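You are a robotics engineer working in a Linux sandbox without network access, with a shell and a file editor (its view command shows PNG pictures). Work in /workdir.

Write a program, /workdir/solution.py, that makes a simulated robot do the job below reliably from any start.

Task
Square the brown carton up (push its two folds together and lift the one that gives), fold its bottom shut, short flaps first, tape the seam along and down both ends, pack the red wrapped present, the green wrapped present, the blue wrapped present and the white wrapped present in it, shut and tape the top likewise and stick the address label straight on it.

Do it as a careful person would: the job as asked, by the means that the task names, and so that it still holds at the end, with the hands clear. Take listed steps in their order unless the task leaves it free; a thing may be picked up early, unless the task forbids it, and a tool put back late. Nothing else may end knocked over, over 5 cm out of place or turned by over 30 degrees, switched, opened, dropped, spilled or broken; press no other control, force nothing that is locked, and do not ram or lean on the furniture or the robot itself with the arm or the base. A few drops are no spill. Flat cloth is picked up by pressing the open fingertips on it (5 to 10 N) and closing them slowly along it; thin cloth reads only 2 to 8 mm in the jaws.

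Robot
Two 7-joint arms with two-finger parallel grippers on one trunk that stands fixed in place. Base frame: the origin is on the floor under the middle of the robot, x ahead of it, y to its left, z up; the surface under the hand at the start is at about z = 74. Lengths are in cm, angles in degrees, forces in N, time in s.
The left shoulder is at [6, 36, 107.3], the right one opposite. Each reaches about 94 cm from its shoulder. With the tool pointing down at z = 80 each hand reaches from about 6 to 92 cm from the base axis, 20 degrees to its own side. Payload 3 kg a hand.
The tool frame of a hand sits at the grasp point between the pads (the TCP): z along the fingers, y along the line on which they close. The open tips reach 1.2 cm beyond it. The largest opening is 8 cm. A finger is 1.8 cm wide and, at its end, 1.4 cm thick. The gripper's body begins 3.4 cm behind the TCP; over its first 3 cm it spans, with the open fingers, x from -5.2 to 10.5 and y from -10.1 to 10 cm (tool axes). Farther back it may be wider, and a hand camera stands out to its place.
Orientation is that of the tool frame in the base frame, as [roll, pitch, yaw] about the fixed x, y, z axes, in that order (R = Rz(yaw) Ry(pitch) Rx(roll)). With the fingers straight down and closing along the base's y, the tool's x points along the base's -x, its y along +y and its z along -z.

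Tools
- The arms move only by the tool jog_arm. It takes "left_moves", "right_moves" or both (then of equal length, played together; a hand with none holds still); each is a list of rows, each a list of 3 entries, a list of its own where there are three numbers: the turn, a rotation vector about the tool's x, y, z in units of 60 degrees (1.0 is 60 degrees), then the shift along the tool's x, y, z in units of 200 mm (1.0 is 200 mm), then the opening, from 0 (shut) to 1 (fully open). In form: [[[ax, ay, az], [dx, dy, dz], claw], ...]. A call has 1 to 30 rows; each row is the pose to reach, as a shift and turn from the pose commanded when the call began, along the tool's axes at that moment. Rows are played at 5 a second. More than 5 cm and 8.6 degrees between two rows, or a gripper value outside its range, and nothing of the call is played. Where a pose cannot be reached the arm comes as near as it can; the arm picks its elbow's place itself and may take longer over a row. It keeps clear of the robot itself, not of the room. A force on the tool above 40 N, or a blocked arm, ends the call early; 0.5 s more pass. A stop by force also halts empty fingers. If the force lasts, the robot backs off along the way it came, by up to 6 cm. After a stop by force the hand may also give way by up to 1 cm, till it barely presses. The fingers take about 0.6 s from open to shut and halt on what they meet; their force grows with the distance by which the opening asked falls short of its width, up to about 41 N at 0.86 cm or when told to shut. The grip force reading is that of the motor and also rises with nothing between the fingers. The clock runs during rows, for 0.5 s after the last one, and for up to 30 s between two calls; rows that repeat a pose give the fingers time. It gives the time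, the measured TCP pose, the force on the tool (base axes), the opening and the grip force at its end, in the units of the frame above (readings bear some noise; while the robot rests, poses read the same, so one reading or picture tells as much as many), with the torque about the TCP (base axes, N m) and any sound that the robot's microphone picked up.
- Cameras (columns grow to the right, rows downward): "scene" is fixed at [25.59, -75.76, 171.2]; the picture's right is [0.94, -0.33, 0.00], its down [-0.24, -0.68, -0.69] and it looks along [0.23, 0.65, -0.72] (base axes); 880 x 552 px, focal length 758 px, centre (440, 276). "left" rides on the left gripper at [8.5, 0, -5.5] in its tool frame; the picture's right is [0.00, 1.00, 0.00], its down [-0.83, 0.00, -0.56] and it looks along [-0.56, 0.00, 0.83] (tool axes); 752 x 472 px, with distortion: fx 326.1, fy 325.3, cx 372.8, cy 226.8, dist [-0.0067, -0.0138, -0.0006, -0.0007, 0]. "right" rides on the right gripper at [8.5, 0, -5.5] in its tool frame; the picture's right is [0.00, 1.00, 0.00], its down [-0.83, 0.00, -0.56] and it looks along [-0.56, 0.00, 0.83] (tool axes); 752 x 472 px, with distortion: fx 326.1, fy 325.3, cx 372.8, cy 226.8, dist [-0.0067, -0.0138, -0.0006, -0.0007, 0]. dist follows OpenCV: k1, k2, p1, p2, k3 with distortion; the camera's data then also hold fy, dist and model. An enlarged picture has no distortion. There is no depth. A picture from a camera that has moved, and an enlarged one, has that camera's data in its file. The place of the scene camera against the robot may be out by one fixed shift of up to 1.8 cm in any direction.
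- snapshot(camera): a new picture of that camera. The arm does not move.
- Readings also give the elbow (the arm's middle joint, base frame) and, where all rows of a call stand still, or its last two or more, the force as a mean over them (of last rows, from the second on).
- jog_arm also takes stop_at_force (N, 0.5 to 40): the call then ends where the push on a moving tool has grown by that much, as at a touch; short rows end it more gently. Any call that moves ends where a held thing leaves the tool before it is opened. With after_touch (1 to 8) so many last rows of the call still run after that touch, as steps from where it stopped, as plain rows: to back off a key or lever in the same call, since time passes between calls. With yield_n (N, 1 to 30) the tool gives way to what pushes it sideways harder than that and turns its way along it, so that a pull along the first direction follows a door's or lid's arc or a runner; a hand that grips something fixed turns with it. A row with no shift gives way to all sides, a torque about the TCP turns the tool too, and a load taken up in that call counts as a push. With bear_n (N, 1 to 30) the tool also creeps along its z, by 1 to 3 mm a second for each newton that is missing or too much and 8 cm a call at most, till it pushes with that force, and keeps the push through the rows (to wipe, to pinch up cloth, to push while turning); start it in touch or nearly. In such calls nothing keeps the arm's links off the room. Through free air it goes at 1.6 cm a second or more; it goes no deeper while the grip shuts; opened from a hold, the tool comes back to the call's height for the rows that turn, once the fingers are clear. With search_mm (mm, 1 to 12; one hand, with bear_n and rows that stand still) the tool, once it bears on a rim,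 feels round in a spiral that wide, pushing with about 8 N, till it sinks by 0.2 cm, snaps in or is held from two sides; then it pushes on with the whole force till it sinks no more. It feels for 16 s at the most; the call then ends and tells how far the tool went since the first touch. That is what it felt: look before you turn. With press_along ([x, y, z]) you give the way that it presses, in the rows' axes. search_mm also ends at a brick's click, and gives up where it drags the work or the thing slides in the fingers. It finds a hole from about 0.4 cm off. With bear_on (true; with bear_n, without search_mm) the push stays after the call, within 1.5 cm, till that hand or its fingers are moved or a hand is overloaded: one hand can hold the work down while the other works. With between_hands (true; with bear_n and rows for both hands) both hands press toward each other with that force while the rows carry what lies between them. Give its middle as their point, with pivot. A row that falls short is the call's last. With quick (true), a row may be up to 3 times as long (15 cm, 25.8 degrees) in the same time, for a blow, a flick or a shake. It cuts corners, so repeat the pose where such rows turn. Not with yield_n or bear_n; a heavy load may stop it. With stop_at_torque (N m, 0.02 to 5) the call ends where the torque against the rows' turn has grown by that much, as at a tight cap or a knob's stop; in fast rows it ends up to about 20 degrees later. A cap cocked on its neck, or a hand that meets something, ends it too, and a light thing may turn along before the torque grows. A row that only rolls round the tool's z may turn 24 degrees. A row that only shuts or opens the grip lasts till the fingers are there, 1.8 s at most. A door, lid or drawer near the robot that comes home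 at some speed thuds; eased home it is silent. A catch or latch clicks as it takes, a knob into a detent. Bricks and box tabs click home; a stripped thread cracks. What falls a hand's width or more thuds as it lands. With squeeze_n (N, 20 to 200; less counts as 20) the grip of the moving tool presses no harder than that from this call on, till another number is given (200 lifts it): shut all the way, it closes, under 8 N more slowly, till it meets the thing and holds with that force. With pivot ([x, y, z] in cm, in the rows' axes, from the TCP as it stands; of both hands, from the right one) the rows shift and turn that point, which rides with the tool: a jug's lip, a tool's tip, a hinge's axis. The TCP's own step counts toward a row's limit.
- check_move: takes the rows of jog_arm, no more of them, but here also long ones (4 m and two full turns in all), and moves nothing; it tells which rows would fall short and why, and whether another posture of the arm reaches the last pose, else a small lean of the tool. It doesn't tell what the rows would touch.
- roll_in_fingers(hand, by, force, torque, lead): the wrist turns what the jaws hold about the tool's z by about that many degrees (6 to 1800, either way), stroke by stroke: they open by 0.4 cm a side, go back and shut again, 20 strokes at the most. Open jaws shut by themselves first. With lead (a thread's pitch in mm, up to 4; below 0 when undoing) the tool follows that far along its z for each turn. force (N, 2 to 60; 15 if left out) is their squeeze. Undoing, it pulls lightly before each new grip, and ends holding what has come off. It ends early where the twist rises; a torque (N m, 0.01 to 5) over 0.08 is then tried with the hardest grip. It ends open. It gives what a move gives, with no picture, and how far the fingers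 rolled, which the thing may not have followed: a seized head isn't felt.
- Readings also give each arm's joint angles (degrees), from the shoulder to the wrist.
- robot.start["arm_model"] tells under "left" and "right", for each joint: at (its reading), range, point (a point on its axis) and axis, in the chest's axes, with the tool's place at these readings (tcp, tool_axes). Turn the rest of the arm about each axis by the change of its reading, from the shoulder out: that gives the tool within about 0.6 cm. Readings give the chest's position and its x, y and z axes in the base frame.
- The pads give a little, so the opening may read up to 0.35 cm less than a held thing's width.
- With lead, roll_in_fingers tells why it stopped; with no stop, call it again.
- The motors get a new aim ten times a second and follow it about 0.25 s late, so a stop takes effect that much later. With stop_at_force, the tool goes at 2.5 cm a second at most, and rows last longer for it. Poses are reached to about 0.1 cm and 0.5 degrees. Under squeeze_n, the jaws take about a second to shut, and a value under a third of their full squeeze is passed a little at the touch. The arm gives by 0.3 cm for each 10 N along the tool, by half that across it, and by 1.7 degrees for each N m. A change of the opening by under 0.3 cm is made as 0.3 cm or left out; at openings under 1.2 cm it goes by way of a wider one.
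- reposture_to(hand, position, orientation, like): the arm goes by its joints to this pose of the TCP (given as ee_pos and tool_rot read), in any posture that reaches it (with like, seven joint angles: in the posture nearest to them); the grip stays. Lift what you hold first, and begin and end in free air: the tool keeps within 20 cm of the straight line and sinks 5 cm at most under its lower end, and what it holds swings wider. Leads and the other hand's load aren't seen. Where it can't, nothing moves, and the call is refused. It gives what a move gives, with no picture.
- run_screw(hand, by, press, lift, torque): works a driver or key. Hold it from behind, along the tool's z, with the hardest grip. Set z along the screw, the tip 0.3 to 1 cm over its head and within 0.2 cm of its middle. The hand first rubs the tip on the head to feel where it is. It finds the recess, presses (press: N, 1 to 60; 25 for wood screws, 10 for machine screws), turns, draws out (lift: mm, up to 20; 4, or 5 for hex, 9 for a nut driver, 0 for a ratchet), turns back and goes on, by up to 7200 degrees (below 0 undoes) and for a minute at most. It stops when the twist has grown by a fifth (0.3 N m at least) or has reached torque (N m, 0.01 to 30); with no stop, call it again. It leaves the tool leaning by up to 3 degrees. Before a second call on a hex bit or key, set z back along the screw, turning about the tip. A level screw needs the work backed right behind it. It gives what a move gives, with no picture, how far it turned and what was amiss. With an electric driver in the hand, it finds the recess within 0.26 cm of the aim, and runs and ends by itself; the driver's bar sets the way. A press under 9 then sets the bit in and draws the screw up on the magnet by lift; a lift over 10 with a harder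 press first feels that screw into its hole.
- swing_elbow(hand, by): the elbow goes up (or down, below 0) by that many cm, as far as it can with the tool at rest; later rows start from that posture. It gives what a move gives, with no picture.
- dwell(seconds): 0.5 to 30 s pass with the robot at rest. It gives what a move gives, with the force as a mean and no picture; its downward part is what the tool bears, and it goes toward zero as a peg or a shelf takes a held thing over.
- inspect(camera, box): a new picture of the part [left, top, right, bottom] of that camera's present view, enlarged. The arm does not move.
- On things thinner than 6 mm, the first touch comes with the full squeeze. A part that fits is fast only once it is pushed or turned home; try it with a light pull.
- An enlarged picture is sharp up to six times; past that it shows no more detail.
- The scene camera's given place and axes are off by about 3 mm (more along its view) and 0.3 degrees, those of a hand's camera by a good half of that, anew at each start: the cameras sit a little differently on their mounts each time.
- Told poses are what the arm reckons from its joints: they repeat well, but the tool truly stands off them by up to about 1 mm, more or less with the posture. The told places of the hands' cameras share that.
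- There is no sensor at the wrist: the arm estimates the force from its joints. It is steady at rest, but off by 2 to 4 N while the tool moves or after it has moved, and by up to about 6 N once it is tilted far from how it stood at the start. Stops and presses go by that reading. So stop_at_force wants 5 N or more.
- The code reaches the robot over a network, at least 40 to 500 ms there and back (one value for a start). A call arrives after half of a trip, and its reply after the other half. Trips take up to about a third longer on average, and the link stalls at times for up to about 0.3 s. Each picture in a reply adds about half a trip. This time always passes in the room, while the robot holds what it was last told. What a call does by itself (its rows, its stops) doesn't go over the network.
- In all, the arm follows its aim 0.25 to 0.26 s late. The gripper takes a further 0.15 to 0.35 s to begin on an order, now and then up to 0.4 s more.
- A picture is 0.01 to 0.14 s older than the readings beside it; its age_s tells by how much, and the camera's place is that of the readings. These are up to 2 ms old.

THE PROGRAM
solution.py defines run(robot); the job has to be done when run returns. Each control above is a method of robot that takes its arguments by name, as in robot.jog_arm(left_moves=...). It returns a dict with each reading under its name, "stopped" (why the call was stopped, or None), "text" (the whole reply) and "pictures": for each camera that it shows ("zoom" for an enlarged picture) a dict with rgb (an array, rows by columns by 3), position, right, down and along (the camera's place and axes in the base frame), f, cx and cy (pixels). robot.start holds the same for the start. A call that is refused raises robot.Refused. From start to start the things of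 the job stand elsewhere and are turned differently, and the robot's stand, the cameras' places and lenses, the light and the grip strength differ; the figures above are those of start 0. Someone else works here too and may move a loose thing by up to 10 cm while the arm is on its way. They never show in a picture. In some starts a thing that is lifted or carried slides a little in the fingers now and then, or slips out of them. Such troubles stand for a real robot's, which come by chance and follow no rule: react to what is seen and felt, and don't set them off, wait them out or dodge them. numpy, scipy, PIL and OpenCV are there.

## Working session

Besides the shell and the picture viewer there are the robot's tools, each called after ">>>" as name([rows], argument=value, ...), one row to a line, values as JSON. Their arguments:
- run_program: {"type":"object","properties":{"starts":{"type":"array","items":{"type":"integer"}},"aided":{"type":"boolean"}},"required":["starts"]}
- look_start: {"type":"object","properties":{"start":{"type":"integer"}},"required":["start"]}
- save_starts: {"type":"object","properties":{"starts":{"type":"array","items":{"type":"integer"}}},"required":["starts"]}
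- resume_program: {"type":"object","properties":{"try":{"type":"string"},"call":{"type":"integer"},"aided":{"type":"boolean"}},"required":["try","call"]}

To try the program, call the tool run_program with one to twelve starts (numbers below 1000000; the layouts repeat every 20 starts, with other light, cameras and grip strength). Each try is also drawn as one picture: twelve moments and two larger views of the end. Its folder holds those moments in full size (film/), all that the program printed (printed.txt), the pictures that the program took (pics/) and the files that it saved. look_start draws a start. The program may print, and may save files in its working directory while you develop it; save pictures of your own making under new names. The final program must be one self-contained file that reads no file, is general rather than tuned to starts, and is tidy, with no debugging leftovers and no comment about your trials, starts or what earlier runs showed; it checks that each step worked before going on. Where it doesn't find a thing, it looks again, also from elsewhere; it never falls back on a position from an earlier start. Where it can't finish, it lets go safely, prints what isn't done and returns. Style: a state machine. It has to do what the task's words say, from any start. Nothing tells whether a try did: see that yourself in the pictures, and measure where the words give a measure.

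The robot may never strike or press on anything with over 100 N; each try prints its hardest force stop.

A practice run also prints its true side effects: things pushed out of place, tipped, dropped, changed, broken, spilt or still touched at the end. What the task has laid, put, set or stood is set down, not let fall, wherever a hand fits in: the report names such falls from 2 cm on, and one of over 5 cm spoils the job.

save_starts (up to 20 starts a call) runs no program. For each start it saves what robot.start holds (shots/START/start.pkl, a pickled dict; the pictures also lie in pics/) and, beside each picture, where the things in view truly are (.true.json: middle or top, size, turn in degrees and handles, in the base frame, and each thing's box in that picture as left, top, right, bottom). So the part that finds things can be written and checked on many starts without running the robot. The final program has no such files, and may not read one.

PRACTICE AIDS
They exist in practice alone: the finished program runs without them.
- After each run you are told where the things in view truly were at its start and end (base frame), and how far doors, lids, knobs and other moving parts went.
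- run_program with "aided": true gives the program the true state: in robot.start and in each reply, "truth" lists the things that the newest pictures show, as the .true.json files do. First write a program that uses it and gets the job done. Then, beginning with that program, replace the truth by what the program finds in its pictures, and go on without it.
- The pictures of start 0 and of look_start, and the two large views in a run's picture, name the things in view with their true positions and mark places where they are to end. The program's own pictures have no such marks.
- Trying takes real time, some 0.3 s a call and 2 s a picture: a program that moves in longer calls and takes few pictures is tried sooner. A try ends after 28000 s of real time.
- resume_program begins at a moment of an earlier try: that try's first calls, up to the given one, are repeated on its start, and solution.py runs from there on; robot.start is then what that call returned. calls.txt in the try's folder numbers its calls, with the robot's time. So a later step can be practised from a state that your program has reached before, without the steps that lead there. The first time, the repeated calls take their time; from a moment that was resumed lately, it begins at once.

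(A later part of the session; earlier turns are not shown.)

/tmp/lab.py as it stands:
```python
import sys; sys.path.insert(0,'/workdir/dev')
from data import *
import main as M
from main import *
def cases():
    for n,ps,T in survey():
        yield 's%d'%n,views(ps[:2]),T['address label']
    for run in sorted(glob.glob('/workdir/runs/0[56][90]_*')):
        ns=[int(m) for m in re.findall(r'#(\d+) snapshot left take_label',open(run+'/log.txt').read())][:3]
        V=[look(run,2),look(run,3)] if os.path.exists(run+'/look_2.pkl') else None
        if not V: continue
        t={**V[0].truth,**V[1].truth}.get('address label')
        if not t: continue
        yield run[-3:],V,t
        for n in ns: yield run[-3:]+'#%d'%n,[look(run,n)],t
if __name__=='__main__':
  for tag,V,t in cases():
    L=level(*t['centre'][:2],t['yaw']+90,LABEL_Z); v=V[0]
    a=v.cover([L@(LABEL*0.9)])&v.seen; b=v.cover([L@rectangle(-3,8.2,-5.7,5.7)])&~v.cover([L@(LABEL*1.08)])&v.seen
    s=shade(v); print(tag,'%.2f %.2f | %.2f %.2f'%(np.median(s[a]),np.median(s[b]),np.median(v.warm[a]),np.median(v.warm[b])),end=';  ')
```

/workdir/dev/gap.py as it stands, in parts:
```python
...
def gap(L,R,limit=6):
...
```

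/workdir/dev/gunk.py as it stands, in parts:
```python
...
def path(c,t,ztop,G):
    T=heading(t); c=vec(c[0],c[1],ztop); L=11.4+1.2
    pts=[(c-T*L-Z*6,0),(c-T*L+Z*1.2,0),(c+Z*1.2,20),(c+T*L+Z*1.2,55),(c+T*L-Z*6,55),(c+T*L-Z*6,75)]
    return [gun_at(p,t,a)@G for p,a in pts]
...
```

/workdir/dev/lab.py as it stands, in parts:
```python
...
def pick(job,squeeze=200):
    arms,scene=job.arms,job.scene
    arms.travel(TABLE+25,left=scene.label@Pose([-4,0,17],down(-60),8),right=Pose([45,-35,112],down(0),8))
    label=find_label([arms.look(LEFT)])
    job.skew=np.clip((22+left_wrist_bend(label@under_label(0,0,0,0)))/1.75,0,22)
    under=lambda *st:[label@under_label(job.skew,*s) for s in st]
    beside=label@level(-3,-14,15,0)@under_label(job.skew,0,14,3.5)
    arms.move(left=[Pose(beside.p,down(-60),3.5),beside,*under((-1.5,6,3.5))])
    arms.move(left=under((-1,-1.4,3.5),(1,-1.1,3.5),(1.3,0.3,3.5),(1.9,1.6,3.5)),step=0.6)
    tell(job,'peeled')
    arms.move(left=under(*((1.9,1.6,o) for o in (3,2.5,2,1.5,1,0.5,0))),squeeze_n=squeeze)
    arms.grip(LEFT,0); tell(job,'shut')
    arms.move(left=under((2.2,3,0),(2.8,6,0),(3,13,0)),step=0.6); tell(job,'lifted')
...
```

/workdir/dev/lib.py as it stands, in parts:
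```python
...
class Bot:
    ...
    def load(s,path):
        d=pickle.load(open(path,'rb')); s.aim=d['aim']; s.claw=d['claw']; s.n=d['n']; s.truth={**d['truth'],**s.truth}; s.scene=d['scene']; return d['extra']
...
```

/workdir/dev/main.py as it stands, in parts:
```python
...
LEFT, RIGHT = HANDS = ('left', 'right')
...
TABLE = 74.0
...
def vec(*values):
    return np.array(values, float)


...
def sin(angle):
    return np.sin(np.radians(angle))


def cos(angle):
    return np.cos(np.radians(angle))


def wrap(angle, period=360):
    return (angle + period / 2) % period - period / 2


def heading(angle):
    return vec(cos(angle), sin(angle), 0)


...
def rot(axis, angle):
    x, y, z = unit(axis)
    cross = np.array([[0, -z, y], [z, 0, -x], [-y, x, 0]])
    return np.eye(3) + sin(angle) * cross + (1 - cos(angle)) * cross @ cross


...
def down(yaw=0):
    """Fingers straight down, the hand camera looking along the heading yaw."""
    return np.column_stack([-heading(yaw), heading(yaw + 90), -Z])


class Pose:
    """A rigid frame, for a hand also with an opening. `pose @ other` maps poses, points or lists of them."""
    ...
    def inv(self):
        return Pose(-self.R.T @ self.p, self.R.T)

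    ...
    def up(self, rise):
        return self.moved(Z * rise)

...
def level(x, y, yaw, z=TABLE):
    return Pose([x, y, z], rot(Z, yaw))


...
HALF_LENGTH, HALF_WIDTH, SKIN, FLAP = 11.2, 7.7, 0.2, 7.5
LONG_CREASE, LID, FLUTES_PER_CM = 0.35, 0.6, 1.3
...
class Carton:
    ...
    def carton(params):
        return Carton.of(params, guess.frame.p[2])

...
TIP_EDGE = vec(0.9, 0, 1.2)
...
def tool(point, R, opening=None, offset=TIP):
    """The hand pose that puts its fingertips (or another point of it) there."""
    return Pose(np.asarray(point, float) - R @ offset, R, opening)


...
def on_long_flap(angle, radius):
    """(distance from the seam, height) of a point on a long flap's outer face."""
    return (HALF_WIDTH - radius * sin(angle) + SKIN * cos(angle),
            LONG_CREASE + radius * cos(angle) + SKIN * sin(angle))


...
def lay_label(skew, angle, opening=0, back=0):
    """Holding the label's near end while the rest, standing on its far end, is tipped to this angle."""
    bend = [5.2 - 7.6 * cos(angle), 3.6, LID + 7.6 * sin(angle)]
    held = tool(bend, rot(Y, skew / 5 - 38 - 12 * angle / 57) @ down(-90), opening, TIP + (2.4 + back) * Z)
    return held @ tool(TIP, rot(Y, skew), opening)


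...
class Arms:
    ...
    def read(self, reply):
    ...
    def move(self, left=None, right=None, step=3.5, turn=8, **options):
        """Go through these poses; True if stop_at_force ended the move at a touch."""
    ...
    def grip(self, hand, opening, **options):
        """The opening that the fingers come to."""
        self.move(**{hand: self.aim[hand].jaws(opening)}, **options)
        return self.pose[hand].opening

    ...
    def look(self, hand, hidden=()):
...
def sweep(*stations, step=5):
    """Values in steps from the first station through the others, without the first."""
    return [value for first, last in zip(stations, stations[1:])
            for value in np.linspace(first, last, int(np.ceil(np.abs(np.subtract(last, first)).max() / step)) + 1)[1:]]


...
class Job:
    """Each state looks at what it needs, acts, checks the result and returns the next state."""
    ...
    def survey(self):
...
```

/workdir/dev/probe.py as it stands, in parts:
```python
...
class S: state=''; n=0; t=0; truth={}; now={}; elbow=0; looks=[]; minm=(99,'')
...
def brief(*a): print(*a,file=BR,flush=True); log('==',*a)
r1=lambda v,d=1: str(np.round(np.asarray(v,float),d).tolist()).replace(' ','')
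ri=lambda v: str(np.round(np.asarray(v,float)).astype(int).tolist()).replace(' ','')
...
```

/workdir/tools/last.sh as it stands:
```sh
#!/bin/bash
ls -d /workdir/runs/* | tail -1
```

```bash
cd /workdir/dev; grep -n "LID\b.*=\|LONG_CREASE" ../src/p4*.py | head -4; cat > /tmp/a.py <<'E'
import sys; sys.path.insert(0,'/workdir/dev')
from gap import *
def ole(side, angle, x, tilt, rise=-0.5):
    (y, z), slope = on_long_flap(angle, FLAP - 0.9), max(tilt, 90 - angle)
    return tool([-x * side, side * (y - 0.9 * cos(slope)), z + 0.9 * sin(slope) + rise], rot(X, -side * tilt) @ down(-90 * side), 0)
for x in (2.8,3.3,3.8):
    for tl,tr in ((55,55),(40,55),(35,55),(35,50),(30,55),(35,60)):
        print(x,tl,tr,gap(ole(1,90,x,tl),ole(-1,90,x,tr)), gap(ole(1,66,x,min(tl,39)),ole(-1,66,x,39)))
print('label')
best=[]
for yaw in range(-60,181,30):
  for lean in (0,15,25,35,45):
    for d in range(0,-121,-30):
        if lean==0 and d: continue
        R=rot(np.cross(Z,heading(d)),lean)@down(yaw)
        g=min(gap(lay_label(s,0,o),tool([4.2,2.2,LID],R,0)) for s in (0,22) for o in (0,))
        best.append((g,yaw,lean,d))
for lean in (0,15,25,35,45):
    print(lean,sorted([b for b in best if b[2]==lean],reverse=True)[:7])
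E
python3 /tmp/a.py
```

```text
8:LONG_CREASE, LID, FLUTES_PER_CM = 0.35, 0.6, 1.3
29:        crease, axis, half_width = ((sign * HALF_WIDTH * across + LONG_CREASE * Z, -sign * X, 11) if index < 2
37:                   (TABLE - self.frame.p[2], LONG_CREASE)) @ np.array([X, heading(90 - self.shear), Z])
2.8 55 55 (np.float64(2.6), 'f1-f1') (np.float64(0.6), 'box-box')
2.8 40 55 (np.float64(1.8), 'box-box') (np.float64(0.6), 'box-box')
2.8 35 55 (np.float64(1.1), 'box-box') (np.float64(0.1), 'box-box')
2.8 35 50 (np.float64(0.4), 'box-box') (np.float64(0.1), 'box-box')
2.8 30 55 (np.float64(0.5), 'box-box') (np.float64(0.0), 'box-box')
2.8 35 60 (np.float64(1.8), 'box-box') (np.float64(0.1), 'box-box')
3.3 55 55 (np.float64(3.6), 'f1-f1') (np.float64(0.9), 'box-box')
3.3 40 55 (np.float64(1.9), 'box-box') (np.float64(0.9), 'box-box')
3.3 35 55 (np.float64(1.3), 'box-box') (np.float64(0.6), 'box-box')
3.3 35 50 (np.float64(0.7), 'box-box') (np.float64(0.6), 'box-box')
3.3 30 55 (np.float64(0.8), 'box-box') (np.float64(0.6), 'box-box')
3.3 35 60 (np.float64(1.9), 'box-box') (np.float64(0.6), 'box-box')
3.8 55 55 (np.float64(4.3), 'box-box') (np.float64(1.7), 'box-box')
3.8 40 55 (np.float64(2.4), 'box-box') (np.float64(1.7), 'box-box')
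3.8 35 55 (np.float64(1.9), 'box-box') (np.float64(1.6), 'box-box')
3.8 35 50 (np.float64(1.7), 'box-box') (np.float64(1.6), 'box-box')
3.8 30 55 (np.float64(1.7), 'box-box') (np.float64(1.6), 'box-box')
3.8 35 60 (np.float64(2.4), 'box-box') (np.float64(1.6), 'box-box')
label
0 [((np.float64(0.0), 'f1-cam'), 0, 0, 0), ((np.float64(0.0), 'f1-body'), 90, 0, 0), ((np.float64(0.0), 'body-body'), 180, 0, 0), ((np.float64(0.0), 'body-body'), 150, 0, 0), ((np.float64(0.0), 'body-body'), 120, 0, 0), ((np.float64(0.0), 'body-body'), 60, 0, 0), ((np.float64(0.0), 'body-body'), 30, 0, 0)]
15 [((np.float64(0.5), 'body-body'), 30, 15, -30), ((np.float64(0.0), 'f1-cam'), -30, 15, -120), ((np.float64(0.0), 'f1-body'), 90, 15, 0), ((np.float64(0.0), 'f1-body'), 90, 15, -30), ((np.float64(0.0), 'f1-body'), 90, 15, -60), ((np.float64(0.0), 'f1-body'), 90, 15, -90), ((np.float64(0.0), 'f1-body'), 90, 15, -120)]
25 [((np.float64(1.3), 'body-body'), 30, 25, -30), ((np.float64(0.4), 'body-box'), 180, 25, 0), ((np.float64(0.4), 'body-box'), 150, 25, 0), ((np.float64(0.1), 'box-body'), 120, 25, -30), ((np.float64(0.1), 'box-body'), -60, 25, -30), ((np.float64(0.0), 'f1-cam'), -30, 25, -90), ((np.float64(0.0), 'f1-cam'), -30, 25, -120)]
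35 [((np.float64(2.0), 'body-body'), 30, 35, -30), ((np.float64(1.9), 'body-box'), 180, 35, 0), ((np.float64(1.8), 'body-box'), 150, 35, 0), ((np.float64(1.4), 'box-body'), 120, 35, -30), ((np.float64(1.4), 'box-body'), -60, 35, -30), ((np.float64(1.3), 'body-box'), 180, 35, -30), ((np.float64(0.8), 'body-box'), 150, 35, -30)]
45 [((np.float64(3.1), 'body-box'), 180, 45, 0), ((np.float64(3.0), 'body-box'), 150, 45, 0), ((np.float64(2.6), 'box-body'), 120, 45, -30), ((np.float64(2.6), 'box-body'), -60, 45, -30), ((np.float64(2.6), 'body-body'), 30, 45, -30), ((np.float64(2.5), 'body-box'), 180, 45, -30), ((np.float64(2.2), 'body-box'), 150, 45, -30)]
```

```bash
cd /workdir/dev; cat > /tmp/a.py <<'E'
import sys; sys.path.insert(0,'/workdir/dev')
from gap import *
def hold(x,y,lean,o,yaw=90,rise=0): return tool([x+o/2+0.7,y,LID+rise],rot(X,lean)@down(yaw),o,TIP_EDGE)
for yaw in (90,):
 for lean in (10,20,30,40):
  for y in (1.2,2.2):
    print(yaw,lean,y,[min(gap(lay_label(s,0,oo,b),hold(3.6,y,lean,8,yaw,r)) for r in (0,4,8) for oo,b in ((0,0),(1.2,0))) for s in (0,11,22)])
print(lay_label(22,0).R[:,2],lay_label(0,0).R[:,2])
E
python3 /tmp/a.py | sed 's/np.float64//g'; grep -h "stick_label\|take_label" /dev/null; python3 - <<'E'
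import sys,pickle,glob; sys.path.insert(0,'/workdir/dev')
import main
print([ (f.split('/')[3][9:],round(float(d['job']['skew']))) for f in sorted(glob.glob('/workdir/runs/06[67]*/state_3[1-9]*.pkl')) for d in [pickle.load(open(f,'rb'))] if d['state']=='stick_label'])
E
```

```text
90 10 1.2 [((0.0), 'body-body'), ((0.0), 'body-body'), ((0.0), 'body-body')]
90 10 2.2 [((0.0), 'body-body'), ((0.0), 'body-body'), ((0.0), 'body-body')]
90 20 1.2 [((0.0), 'body-body'), ((0.0), 'body-body'), ((0.0), 'body-body')]
90 20 2.2 [((0.0), 'body-body'), ((0.0), 'body-body'), ((0.0), 'body-body')]
90 30 1.2 [((0.4), 'body-body'), ((0.0), 'body-body'), ((0.0), 'body-body')]
90 30 2.2 [((0.0), 'body-body'), ((0.0), 'body-body'), ((0.0), 'body-body')]
90 40 1.2 [((1.2), 'body-f1'), ((0.0), 'body-body'), ((0.0), 'body-body')]
90 40 2.2 [((0.3), 'body-body'), ((0.0), 'body-body'), ((0.0), 'body-body')]
[ 0.51309571  0.37460659 -0.77227113] [ 0.61566148  0.         -0.78801075]
[('180', 4), ('181', 18), ('182', 22), ('183', 0), ('184', 4), ('185', 0), ('186', 0), ('187', 1), ('189', 0), ('190', 1), ('191', 2), ('192', 0), ('193', 19), ('196', 8), ('198', 3), ('199', 11), ('206', 0), ('208', 0), ('209', 0)]
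```

```bash
cd /workdir; cat > dev/lab2.py <<'E'
import probe, main as M
from main import *
from probe import S, brief, r1, ri
def tell(job,tag,hand=LEFT):
    job.arms.look(hand); t=S.now.get('address label')
    if not t: brief(tag,'unseen'); return None
    K=job.carton.frame@Pose(LID*Z); brief(tag,'K',r1(K.inv()@vec(*t['centre'])),'z',r1(np.array(t['foot_top_z'])-K.p[2]),'tilt',t['tilt'],'yaw%.0f'%wrap(t['yaw']+90-K.yaw,180),'F',ri(job.arms.force[LEFT]@K.R)); return t
def run(robot,exp):
    def stick_label(self):
        arms, frame, skew = self.arms, self.carton.frame, self.skew
        arms.move(left=frame @ lay_label(skew, 57).up(8), step=2.5)
        arms.move(left=frame @ lay_label(skew, 57).up(1), step=1.5)
        exp(self,arms,frame,skew,lambda tag:tell(self,tag))
        raise probe.Stop
    Job.stick_label=stick_label
    probe.SOURCE='067_'
    probe.run(robot)
E
cat > solution.py <<'E'
import sys; sys.path.insert(0,'/workdir/dev')
import lab2
from main import *
def exp(job,arms,frame,skew,tell):
    tell('above')
    arms.move(left=[frame @ lay_label(skew, angle) for angle in (57, *sweep(57, 0))], step=0.6); tell('laid')
    arms.grip(LEFT, 1.2); tell('open')
    for b in (0.5,1,2,3): arms.move(left=frame @ lay_label(skew, 0, 1.2, b), step=0.3); tell('back %s'%b)
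    arms.move(left=frame @ lay_label(skew, 0, 1.2, 8), step=1); tell('back 8')
def run(robot):
    lab2.run(robot,exp)
E
```

```text
(no output)
```

>>> resume_program(try="runs/067_start192", call=348, aided=true)

```text
start 192: the program ran to its end; ended at 765 s after 17 calls; force stops 1, the hardest at 40 N; side effects: none; picture: runs/069_start192/film.png
truly, at the start (base frame, cm): brown carton middle [59.6, -0.8, 74.2], turned -111.0 degrees; wrapped present middle [58.5, 28.6, 76.5], turned -162.0 degrees; brown carton inside top [55.4, 0.8, 81.8], turned -111.0 degrees; wrapped present middle [48.9, 26.0, 76.7], turned -169.0 degrees; wrapped present middle [56.3, 36.7, 76.2], turned -167.0 degrees; wrapped present middle [46.7, 34.1, 76.4], turned -160.0 degrees; address label middle [70.4, 19.5, 81.5], turned -90.0 degrees; brown carton back wall middle [54.3, -14.8, 75.1], turned to 178.0 degrees (shut 90.0, open 0.0); brown carton back top flap middle [62.6, -17.9, 75.1], turned to 0.0 degrees (shut 90.0, open 0.0); brown carton right wall middle [53.0, -18.1, 74.4], turned to 2.0 degrees (shut 90.0, open 0.0); brown carton back bottom flap middle [46.0, -11.6, 75.1], turned to 0.0 degrees (shut 90.0, open 0.0); brown carton left wall middle [60.8, 2.5, 74.8], turned to 2.0 degrees (shut 90.0, open 0.0); brown carton right top flap middle [61.0, -21.1, 74.4], turned to -0.0 degrees (shut 90.0, open 0.0); brown carton right bottom flap middle [45.1, -15.1, 74.4], turned to -0.0 degrees (shut 90.0, open 0.0); brown carton front top flap middle [67.9, -3.9, 74.2], turned to 0.0 degrees (shut 90.0, open 0.0); brown carton front bottom flap middle [51.3, 2.4, 74.2], turned to 0.0 degrees (shut 90.0, open 0.0)
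truly, at the end (base frame, cm): brown carton middle [53.5, 9.3, 79.2], turned 5.0 degrees; address label middle [54.0, 5.3, 84.5], turned -85.0 degrees; brown carton left top flap middle [47.2, 1.1, 83.9], turned to 90.0 degrees (shut 90.0, open 0.0); brown carton front top flap middle [53.9, 5.5, 84.3], turned to 90.3 degrees (shut 90.0, open 0.0); brown carton left wall middle [43.4, 0.6, 79.2], turned to 87.4 degrees (shut 90.0, open 0.0); brown carton back top flap middle [55.2, -2.2, 84.3], turned to 90.2 degrees (shut 90.0, open 0.0); brown carton left bottom flap middle [47.2, 1.1, 74.5], turned to 89.7 degrees (shut 90.0, open 0.0); brown carton right top flap middle [61.9, 2.2, 83.9], turned to 90.0 degrees (shut 90.0, open 0.0); brown carton back wall middle [55.6, -6.0, 79.2], turned to 92.6 degrees (shut 90.0, open 0.0); brown carton right wall middle [65.7, 2.7, 79.2], turned to 87.4 degrees (shut 90.0, open 0.0); present board middle [52.6, 31.4, 74.4], turned -165.0 degrees; label feeder middle [73.0, 19.5, 77.7], turned -90.0 degrees; red tape gun middle [54.7, -46.9, 76.9], turned 14.0 degrees
truly, parts that move: brown carton back wall turns from 90 (shut) to 0 (open) degrees: 178 at the start, 45 to 178 on the way, 92.6 at the end; brown carton back top flap turns from 90 (shut) to 0 (open) degrees: 0 at the start, -125.5 to 90.3 on the way, 90.2 at the end; brown carton right wall turns from 90 (shut) to 0 (open) degrees: 2 at the start, 2 to 135 on the way, 87.4 at the end; brown carton back bottom flap turns from 90 (shut) to 0 (open) degrees: 0 at the start, -17.8 to 90.3 on the way, 90 at the end; brown carton left wall turns from 90 (shut) to 0 (open) degrees: 2 at the start, 2 to 135 on the way, 87.4 at the end; brown carton right top flap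 turns from 90 (shut) to 0 (open) degrees: -0 at the start, -0 to 119 on the way, 90 at the end; brown carton right bottom flap turns from 90 (shut) to 0 (open) degrees: -0 at the start, -0 to 121.8 on the way, 89.7 at the end; brown carton front top flap turns from 90 (shut) to 0 (open) degrees: 0 at the start, -126 to 90.3 on the way, 90.3 at the end
```

```bash
cd /workdir; cat $(tools/last.sh)/brief.txt | cut -c1-150
```

```text
>stick_label #348 t748 
above K [2.0,3.5,5.5] z [1.2,9.8] tilt 51 yaw-1 F [2,1,2]
laid K [0.4,3.6,1.5] z [-0.0,3.0] tilt 1 yaw-1 F [-2,3,9]
open K [0.1,3.5,1.2] z [-0.0,2.5] tilt 1 yaw-1 F [1,1,2]
back 0.5 K [-0.0,3.5,1.5] z [-0.0,3.0] tilt 15 yaw-1 F [2,2,1]
back 1 K [-0.0,3.5,1.5] z [-0.0,3.0] tilt 16 yaw-1 F [2,1,1]
back 2 K [-0.3,3.5,-0.0] z [-0.0,0.0] tilt 0 yaw-1 F [2,1,2]
back 3 K [-0.3,3.5,-0.0] z [-0.0,0.0] tilt 0 yaw-1 F [0,1,0]
back 8 K [-0.3,3.5,-0.0] z [-0.0,0.0] tilt 0 yaw-1 F [1,0,2]
END #365 t765 real53 elbow32/54 margin(30, 'lJ4#364') done9
```

```bash
cd /workdir; cat > solution.py <<'E'
import sys; sys.path.insert(0,'/workdir/dev')
import lab2
from main import *
def exp(job,arms,frame,skew,tell):
    for rise in (0.7,0.45,0.3,0.15):
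        arms.move(left=[frame @ lay_label(skew, angle).up(rise) for angle in (57, *sweep(57, 0))], step=0.6); tell('laid %s'%rise)
        arms.grip(LEFT, 1.2); tell('open')
        arms.move(left=frame @ lay_label(skew, 0, 1.2, 3).up(rise), step=0.3); t=tell('back 3')
        if t and t['foot_top_z'][1]-t['foot_top_z'][0]<0.5: break
        arms.grip(LEFT,0)
        arms.move(left=frame @ lay_label(skew, 57).up(2), step=1); tell('up')
def run(robot):
    lab2.run(robot,exp)
E
```

```text
(no output)
```

>>> resume_program(try="runs/067_start192", call=348, aided=true)

```text
start 192: the program ran to its end; ended at 760 s after 8 calls; force stops 0; side effects: none; picture: runs/070_start192/film.png
truly, at the start (base frame, cm): brown carton middle [59.6, -0.8, 74.2], turned -111.0 degrees; wrapped present middle [58.5, 28.6, 76.5], turned -162.0 degrees; brown carton inside top [55.4, 0.8, 81.8], turned -111.0 degrees; wrapped present middle [48.9, 26.0, 76.7], turned -169.0 degrees; wrapped present middle [56.3, 36.7, 76.2], turned -167.0 degrees; wrapped present middle [46.7, 34.1, 76.4], turned -160.0 degrees; address label middle [70.4, 19.5, 81.5], turned -90.0 degrees; brown carton back wall middle [54.3, -14.8, 75.1], turned to 178.0 degrees (shut 90.0, open 0.0); brown carton back top flap middle [62.6, -17.9, 75.1], turned to 0.0 degrees (shut 90.0, open 0.0); brown carton right wall middle [53.0, -18.1, 74.4], turned to 2.0 degrees (shut 90.0, open 0.0); brown carton back bottom flap middle [46.0, -11.6, 75.1], turned to 0.0 degrees (shut 90.0, open 0.0); brown carton left wall middle [60.8, 2.5, 74.8], turned to 2.0 degrees (shut 90.0, open 0.0); brown carton right top flap middle [61.0, -21.1, 74.4], turned to -0.0 degrees (shut 90.0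, open 0.0); brown carton right bottom flap middle [45.1, -15.1, 74.4], turned to -0.0 degrees (shut 90.0, open 0.0); brown carton front top flap middle [67.9, -3.9, 74.2], turned to 0.0 degrees (shut 90.0, open 0.0); brown carton front bottom flap middle [51.3, 2.4, 74.2], turned to 0.0 degrees (shut 90.0, open 0.0)
truly, at the end (base frame, cm): brown carton middle [53.4, 9.2, 79.2], turned 5.0 degrees; address label middle [53.8, 5.3, 84.5], turned -84.0 degrees; brown carton left top flap middle [47.1, 1.1, 83.9], turned to 90.0 degrees (shut 90.0, open 0.0); brown carton front top flap middle [53.7, 5.4, 84.3], turned to 90.3 degrees (shut 90.0, open 0.0); brown carton back top flap middle [55.1, -2.2, 84.3], turned to 90.2 degrees (shut 90.0, open 0.0); brown carton left wall middle [43.3, 0.6, 79.2], turned to 87.4 degrees (shut 90.0, open 0.0); brown carton right top flap middle [61.8, 2.1, 83.9], turned to 90.0 degrees (shut 90.0, open 0.0); brown carton back wall middle [55.4, -6.0, 79.2], turned to 92.6 degrees (shut 90.0, open 0.0); brown carton right wall middle [65.6, 2.6, 79.2], turned to 87.4 degrees (shut 90.0, open 0.0); present board middle [52.6, 31.4, 74.4], turned -165.0 degrees; label feeder middle [73.0, 19.5, 77.7], turned -90.0 degrees; red tape gun middle [54.7, -46.9, 76.9], turned 14.0 degrees
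truly, parts that move: brown carton back wall turns from 90 (shut) to 0 (open) degrees: 178 at the start, 92.6 to 178 on the way, 92.6 at the end; brown carton back top flap turns from 90 (shut) to 0 (open) degrees: 0 at the start, 0 to 90.2 on the way, 90.2 at the end; brown carton right wall turns from 90 (shut) to 0 (open) degrees: 2 at the start, 2 to 87.4 on the way, 87.4 at the end; brown carton back bottom flap turns from 90 (shut) to 0 (open) degrees: 0 at the start, 0 to 0 on the way, 0 at the end; brown carton left wall turns from 90 (shut) to 0 (open) degrees: 2 at the start, 2 to 87.4 on the way, 87.4 at the end; brown carton right top flap turns from 90 (shut) to 0 (open) degrees: -0 at the start, -0 to 90 on the way, 90 at the end; brown carton right bottom flap turns from 90 (shut) to 0 (open) degrees: -0 at the start, -0 to -0 on the way, -0 at the end; brown carton front top flap turns from 90 (shut) to 0 (open) degrees: 0 at the start, 0 to 90.3 on the way, 90.3 at the end
```

```bash
cd /workdir; cat $(tools/last.sh)/brief.txt | cut -c1-150
```

```text
>stick_label #348 t748 
laid 0.7 K [0.3,3.5,1.8] z [-0.1,3.7] tilt 10 yaw-1 F [1,1,1]
open K [-0.0,3.5,1.5] z [-0.1,3.2] tilt 12 yaw-1 F [1,0,1]
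back 3 K [-0.5,3.6,-0.0] z [-0.1,-0.0] tilt 0 yaw0 F [2,2,1]
END #356 t760 real42 elbow32/54 margin(35, 'lJ4#355') done9
```

```bash
cd /workdir; sed -i 's/(0.7,0.45,0.3,0.15)/(5,4,3,2,1.2,0.7,0)/' solution.py; sed -i "s/lay_label(skew, 57).up(2)/lay_label(skew, 57).up(rise+1)/" solution.py; grep "carton" runs/067_start192/brief.txt | tail -4 | cut -c1-150; grep -A8 "^#41[01] " runs/067_start194/log.txt | head -3 >/dev/null
```

```text
 #360 carton [54.7,1.8,5.7] z84 sh-1 L[91,90] S[90,90] m0.78 | err [0.2,0.1,0.0] 0.7 th87 [90,90,90,90]
 #372 carton [54.7,1.8,5.7] z84 sh-1 L[91,90] S[90,90] m0.86 | err [0.2,0.2,0.0] 0.7 th87 [90,90,90,90]
 #384 carton [54.8,1.8,5.7] z84 sh-2 L[92,91] S[90,89] m0.85 | err [0.3,0.2,0.0] 0.7 th87 [90,90,90,90]
 #396 carton [54.8,1.8,5.7] z84 sh-2 L[92,92] S[90,89] m0.86 | err [0.3,0.2,0.0] 0.7 th87 [90,90,90,90]
```

>>> resume_program(try="runs/067_start192", call=348, aided=true)

```text
start 192: the program ran to its end; ended at 809 s after 44 calls; force stops 0; side effects: none; picture: runs/071_start192/film.png
truly, at the start (base frame, cm): brown carton middle [59.6, -0.8, 74.2], turned -111.0 degrees; wrapped present middle [58.5, 28.6, 76.5], turned -162.0 degrees; brown carton inside top [55.4, 0.8, 81.8], turned -111.0 degrees; wrapped present middle [48.9, 26.0, 76.7], turned -169.0 degrees; wrapped present middle [56.3, 36.7, 76.2], turned -167.0 degrees; wrapped present middle [46.7, 34.1, 76.4], turned -160.0 degrees; address label middle [70.4, 19.5, 81.5], turned -90.0 degrees; brown carton back wall middle [54.3, -14.8, 75.1], turned to 178.0 degrees (shut 90.0, open 0.0); brown carton back top flap middle [62.6, -17.9, 75.1], turned to 0.0 degrees (shut 90.0, open 0.0); brown carton right wall middle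 [53.0, -18.1, 74.4], turned to 2.0 degrees (shut 90.0, open 0.0); brown carton back bottom flap middle [46.0, -11.6, 75.1], turned to 0.0 degrees (shut 90.0, open 0.0); brown carton left wall middle [60.8, 2.5, 74.8], turned to 2.0 degrees (shut 90.0, open 0.0); brown carton right top flap middle [61.0, -21.1, 74.4], turned to -0.0 degrees (shut 90.0, open 0.0); brown carton right bottom flap middle [45.1, -15.1, 74.4], turned to -0.0 degrees (shut 90.0, open 0.0); brown carton front top flap middle [67.9, -3.9, 74.2], turned to 0.0 degrees (shut 90.0, open 0.0); brown carton front bottom flap middle [51.3, 2.4, 74.2], turned to 0.0 degrees (shut 90.0, open 0.0)
truly, at the end (base frame, cm): brown carton middle [53.1, 9.2, 79.2], turned 6.0 degrees; address label middle [53.5, 5.3, 84.6], turned -83.0 degrees; brown carton left top flap middle [46.8, 1.0, 83.9], turned to 89.9 degrees (shut 90.0, open 0.0); brown carton front top flap middle [53.5, 5.4, 84.3], turned to 90.2 degrees (shut 90.0, open 0.0); brown carton back top flap middle [54.9, -2.2, 84.3], turned to 90.2 degrees (shut 90.0, open 0.0); brown carton left wall middle [43.1, 0.5, 79.2], turned to 87.4 degrees (shut 90.0, open 0.0); brown carton right top flap middle [61.5, 2.2, 83.9], turned to 89.9 degrees (shut 90.0, open 0.0); brown carton back wall middle [55.3, -6.0, 79.3], turned to 92.6 degrees (shut 90.0, open 0.0); brown carton right wall middle [65.3, 2.7, 79.2], turned to 87.4 degrees (shut 90.0, open 0.0); present board middle [52.6, 31.4, 74.4], turned -165.0 degrees; label feeder middle [73.0, 19.5, 77.7], turned -90.0 degrees; red tape gun middle [54.7, -46.9, 76.9], turned 14.0 degrees
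truly, parts that move: brown carton back wall turns from 90 (shut) to 0 (open) degrees: 178 at the start, 92.6 to 178 on the way, 92.6 at the end; brown carton back top flap turns from 90 (shut) to 0 (open) degrees: 0 at the start, 0 to 90.2 on the way, 90.2 at the end; brown carton right wall turns from 90 (shut) to 0 (open) degrees: 2 at the start, 2 to 87.4 on the way, 87.4 at the end; brown carton back bottom flap turns from 90 (shut) to 0 (open) degrees: 0 at the start, 0 to 0 on the way, 0 at the end; brown carton left wall turns from 90 (shut) to 0 (open) degrees: 2 at the start, 2 to 87.4 on the way, 87.4 at the end; brown carton right top flap turns from 90 (shut) to 0 (open) degrees: -0 at the start, -0 to 90 on the way, 89.9 at the end; brown carton right bottom flap turns from 90 (shut) to 0 (open) degrees: -0 at the start, -0 to -0 on the way, -0 at the end; brown carton front top flap turns from 90 (shut) to 0 (open) degrees: 0 at the start, 0 to 90.3 on the way, 90.2 at the end
```

```bash
cd /workdir; cat $(tools/last.sh)/brief.txt | cut -c1-150
```

```text
>stick_label #348 t748 
laid 5 K [-0.6,3.5,4.0] z [-0.0,8.0] tilt 45 yaw-1 F [1,1,2]
open K [-0.9,3.4,3.8] z [-0.0,7.5] tilt 42 yaw-1 F [1,1,2]
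back 3 K [-4.1,3.5,5.0] z [0.2,10.0] tilt 60 yaw-1 F [2,1,1]
up K [2.0,3.5,10.5] z [6.2,14.8] tilt 52 yaw-1 F [1,2,1]
laid 4 K [-0.3,3.5,3.5] z [-0.0,7.0] tilt 38 yaw-1 F [1,0,2]
open K [-0.6,3.6,3.2] z [-0.1,6.7] tilt 36 yaw-1 F [0,1,2]
back 3 K [-3.4,3.5,4.5] z [-0.0,9.0] tilt 54 yaw-1 F [2,1,1]
up K [2.0,3.4,9.5] z [5.2,13.9] tilt 52 yaw-1 F [0,2,1]
laid 3 K [-0.1,3.5,3.0] z [-0.1,6.0] tilt 43 yaw0 F [1,1,2]
open K [-0.2,3.5,2.8] z [-0.1,5.5] tilt 30 yaw0 F [1,1,2]
back 3 K [-3.0,3.5,4.0] z [-0.0,8.0] tilt 45 yaw0 F [0,0,0]
up K [2.0,3.4,8.5] z [4.2,12.9] tilt 52 yaw-1 F [1,1,2]
laid 2 K [0.2,3.5,2.5] z [-0.0,5.0] tilt 25 yaw0 F [2,1,2]
open K [-0.3,3.5,2.2] z [-0.0,4.7] tilt 22 yaw0 F [2,1,1]
back 3 K [-2.5,3.5,3.5] z [-0.0,7.0] tilt 37 yaw0 F [2,2,1]
up K [2.0,3.5,7.5] z [3.2,11.8] tilt 52 yaw0 F [0,1,2]
laid 1.2 K [0.3,3.5,2.0] z [-0.0,4.2] tilt 18 yaw0 F [0,-1,2]
open K [-0.1,3.5,1.9] z [-0.0,3.8] tilt 12 yaw1 F [0,-1,2]
back 3 K [-0.8,3.6,0.0] z [-0.0,0.2] tilt 0 yaw1 F [1,0,1]
END #392 t808 real217 elbow32/54 margin(33, 'lJ4#355') done9
```

```bash
cd /workdir
python3 - <<'E'
s=open('dev/lab.py').read()
s=s[:s.index('def run(robot)')]+'''
def tellK(job,K,tag):
    job.arms.look(LEFT); t=S.now.get('address label')
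    if not t: brief(tag,'unseen'); return None
    K=K@Pose(LID*Z); brief(tag,'K',r1(K.inv()@vec(*t['centre'])),'z',r1(np.array(t['foot_top_z'])-K.p[2]),'tilt',t['tilt'],'yaw%.0f'%wrap(t['yaw']+90-K.yaw,180),'F',probe.ri(job.arms.force[LEFT]@K.R)); return t
def run(robot,exp):
    job=S.job=Job(robot); arms=job.arms; job.survey()
    pick(job)
    F=level(*job.flat.p[:2],wrap(job.flat.yaw+90,180)-90,TABLE)
    frame=level(*(F@vec(6 if abs(wrap(F.yaw-job.flat.yaw))<90 else -6,-3,0))[:2],F.yaw+90,75.3-LID)
    arms.move(left=frame@lay_label(job.skew,57).up(14),step=2.5)
    arms.move(left=frame@lay_label(job.skew,57).up(1),step=1.5)
    exp(job,arms,frame,job.skew,lambda tag:tellK(job,frame,tag))
'''
s=s.replace("    tell(job,'peeled')\n","").replace("; tell(job,'shut')","")
open('dev/lab.py','w').write(s)
E
cat > solution.py <<'E'
import sys; sys.path.insert(0,'/workdir/dev')
import lab
from main import *
def exp(job,arms,frame,skew,tell):
    tell('above')
    arms.move(left=[frame @ lay_label(skew, angle) for angle in (57, *sweep(57, 0))], step=0.6); tell('laid')
    arms.grip(LEFT, 1.2); tell('open')
    arms.move(left=frame @ lay_label(skew, 0, 1.2, 3), step=0.3); t=tell('back 3')
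    if t and t['foot_top_z'][1]-t['foot_top_z'][0]<0.5: return
    arms.move(left=frame @ lay_label(skew, 0, 1.2, 8), step=1); tell('back 8')
    arms.move(left=frame @ lay_label(skew, 57, 1.2).up(6), step=1); tell('up')
def run(robot):
    lab.run(robot,exp)
E
```

```text
(no output)
```

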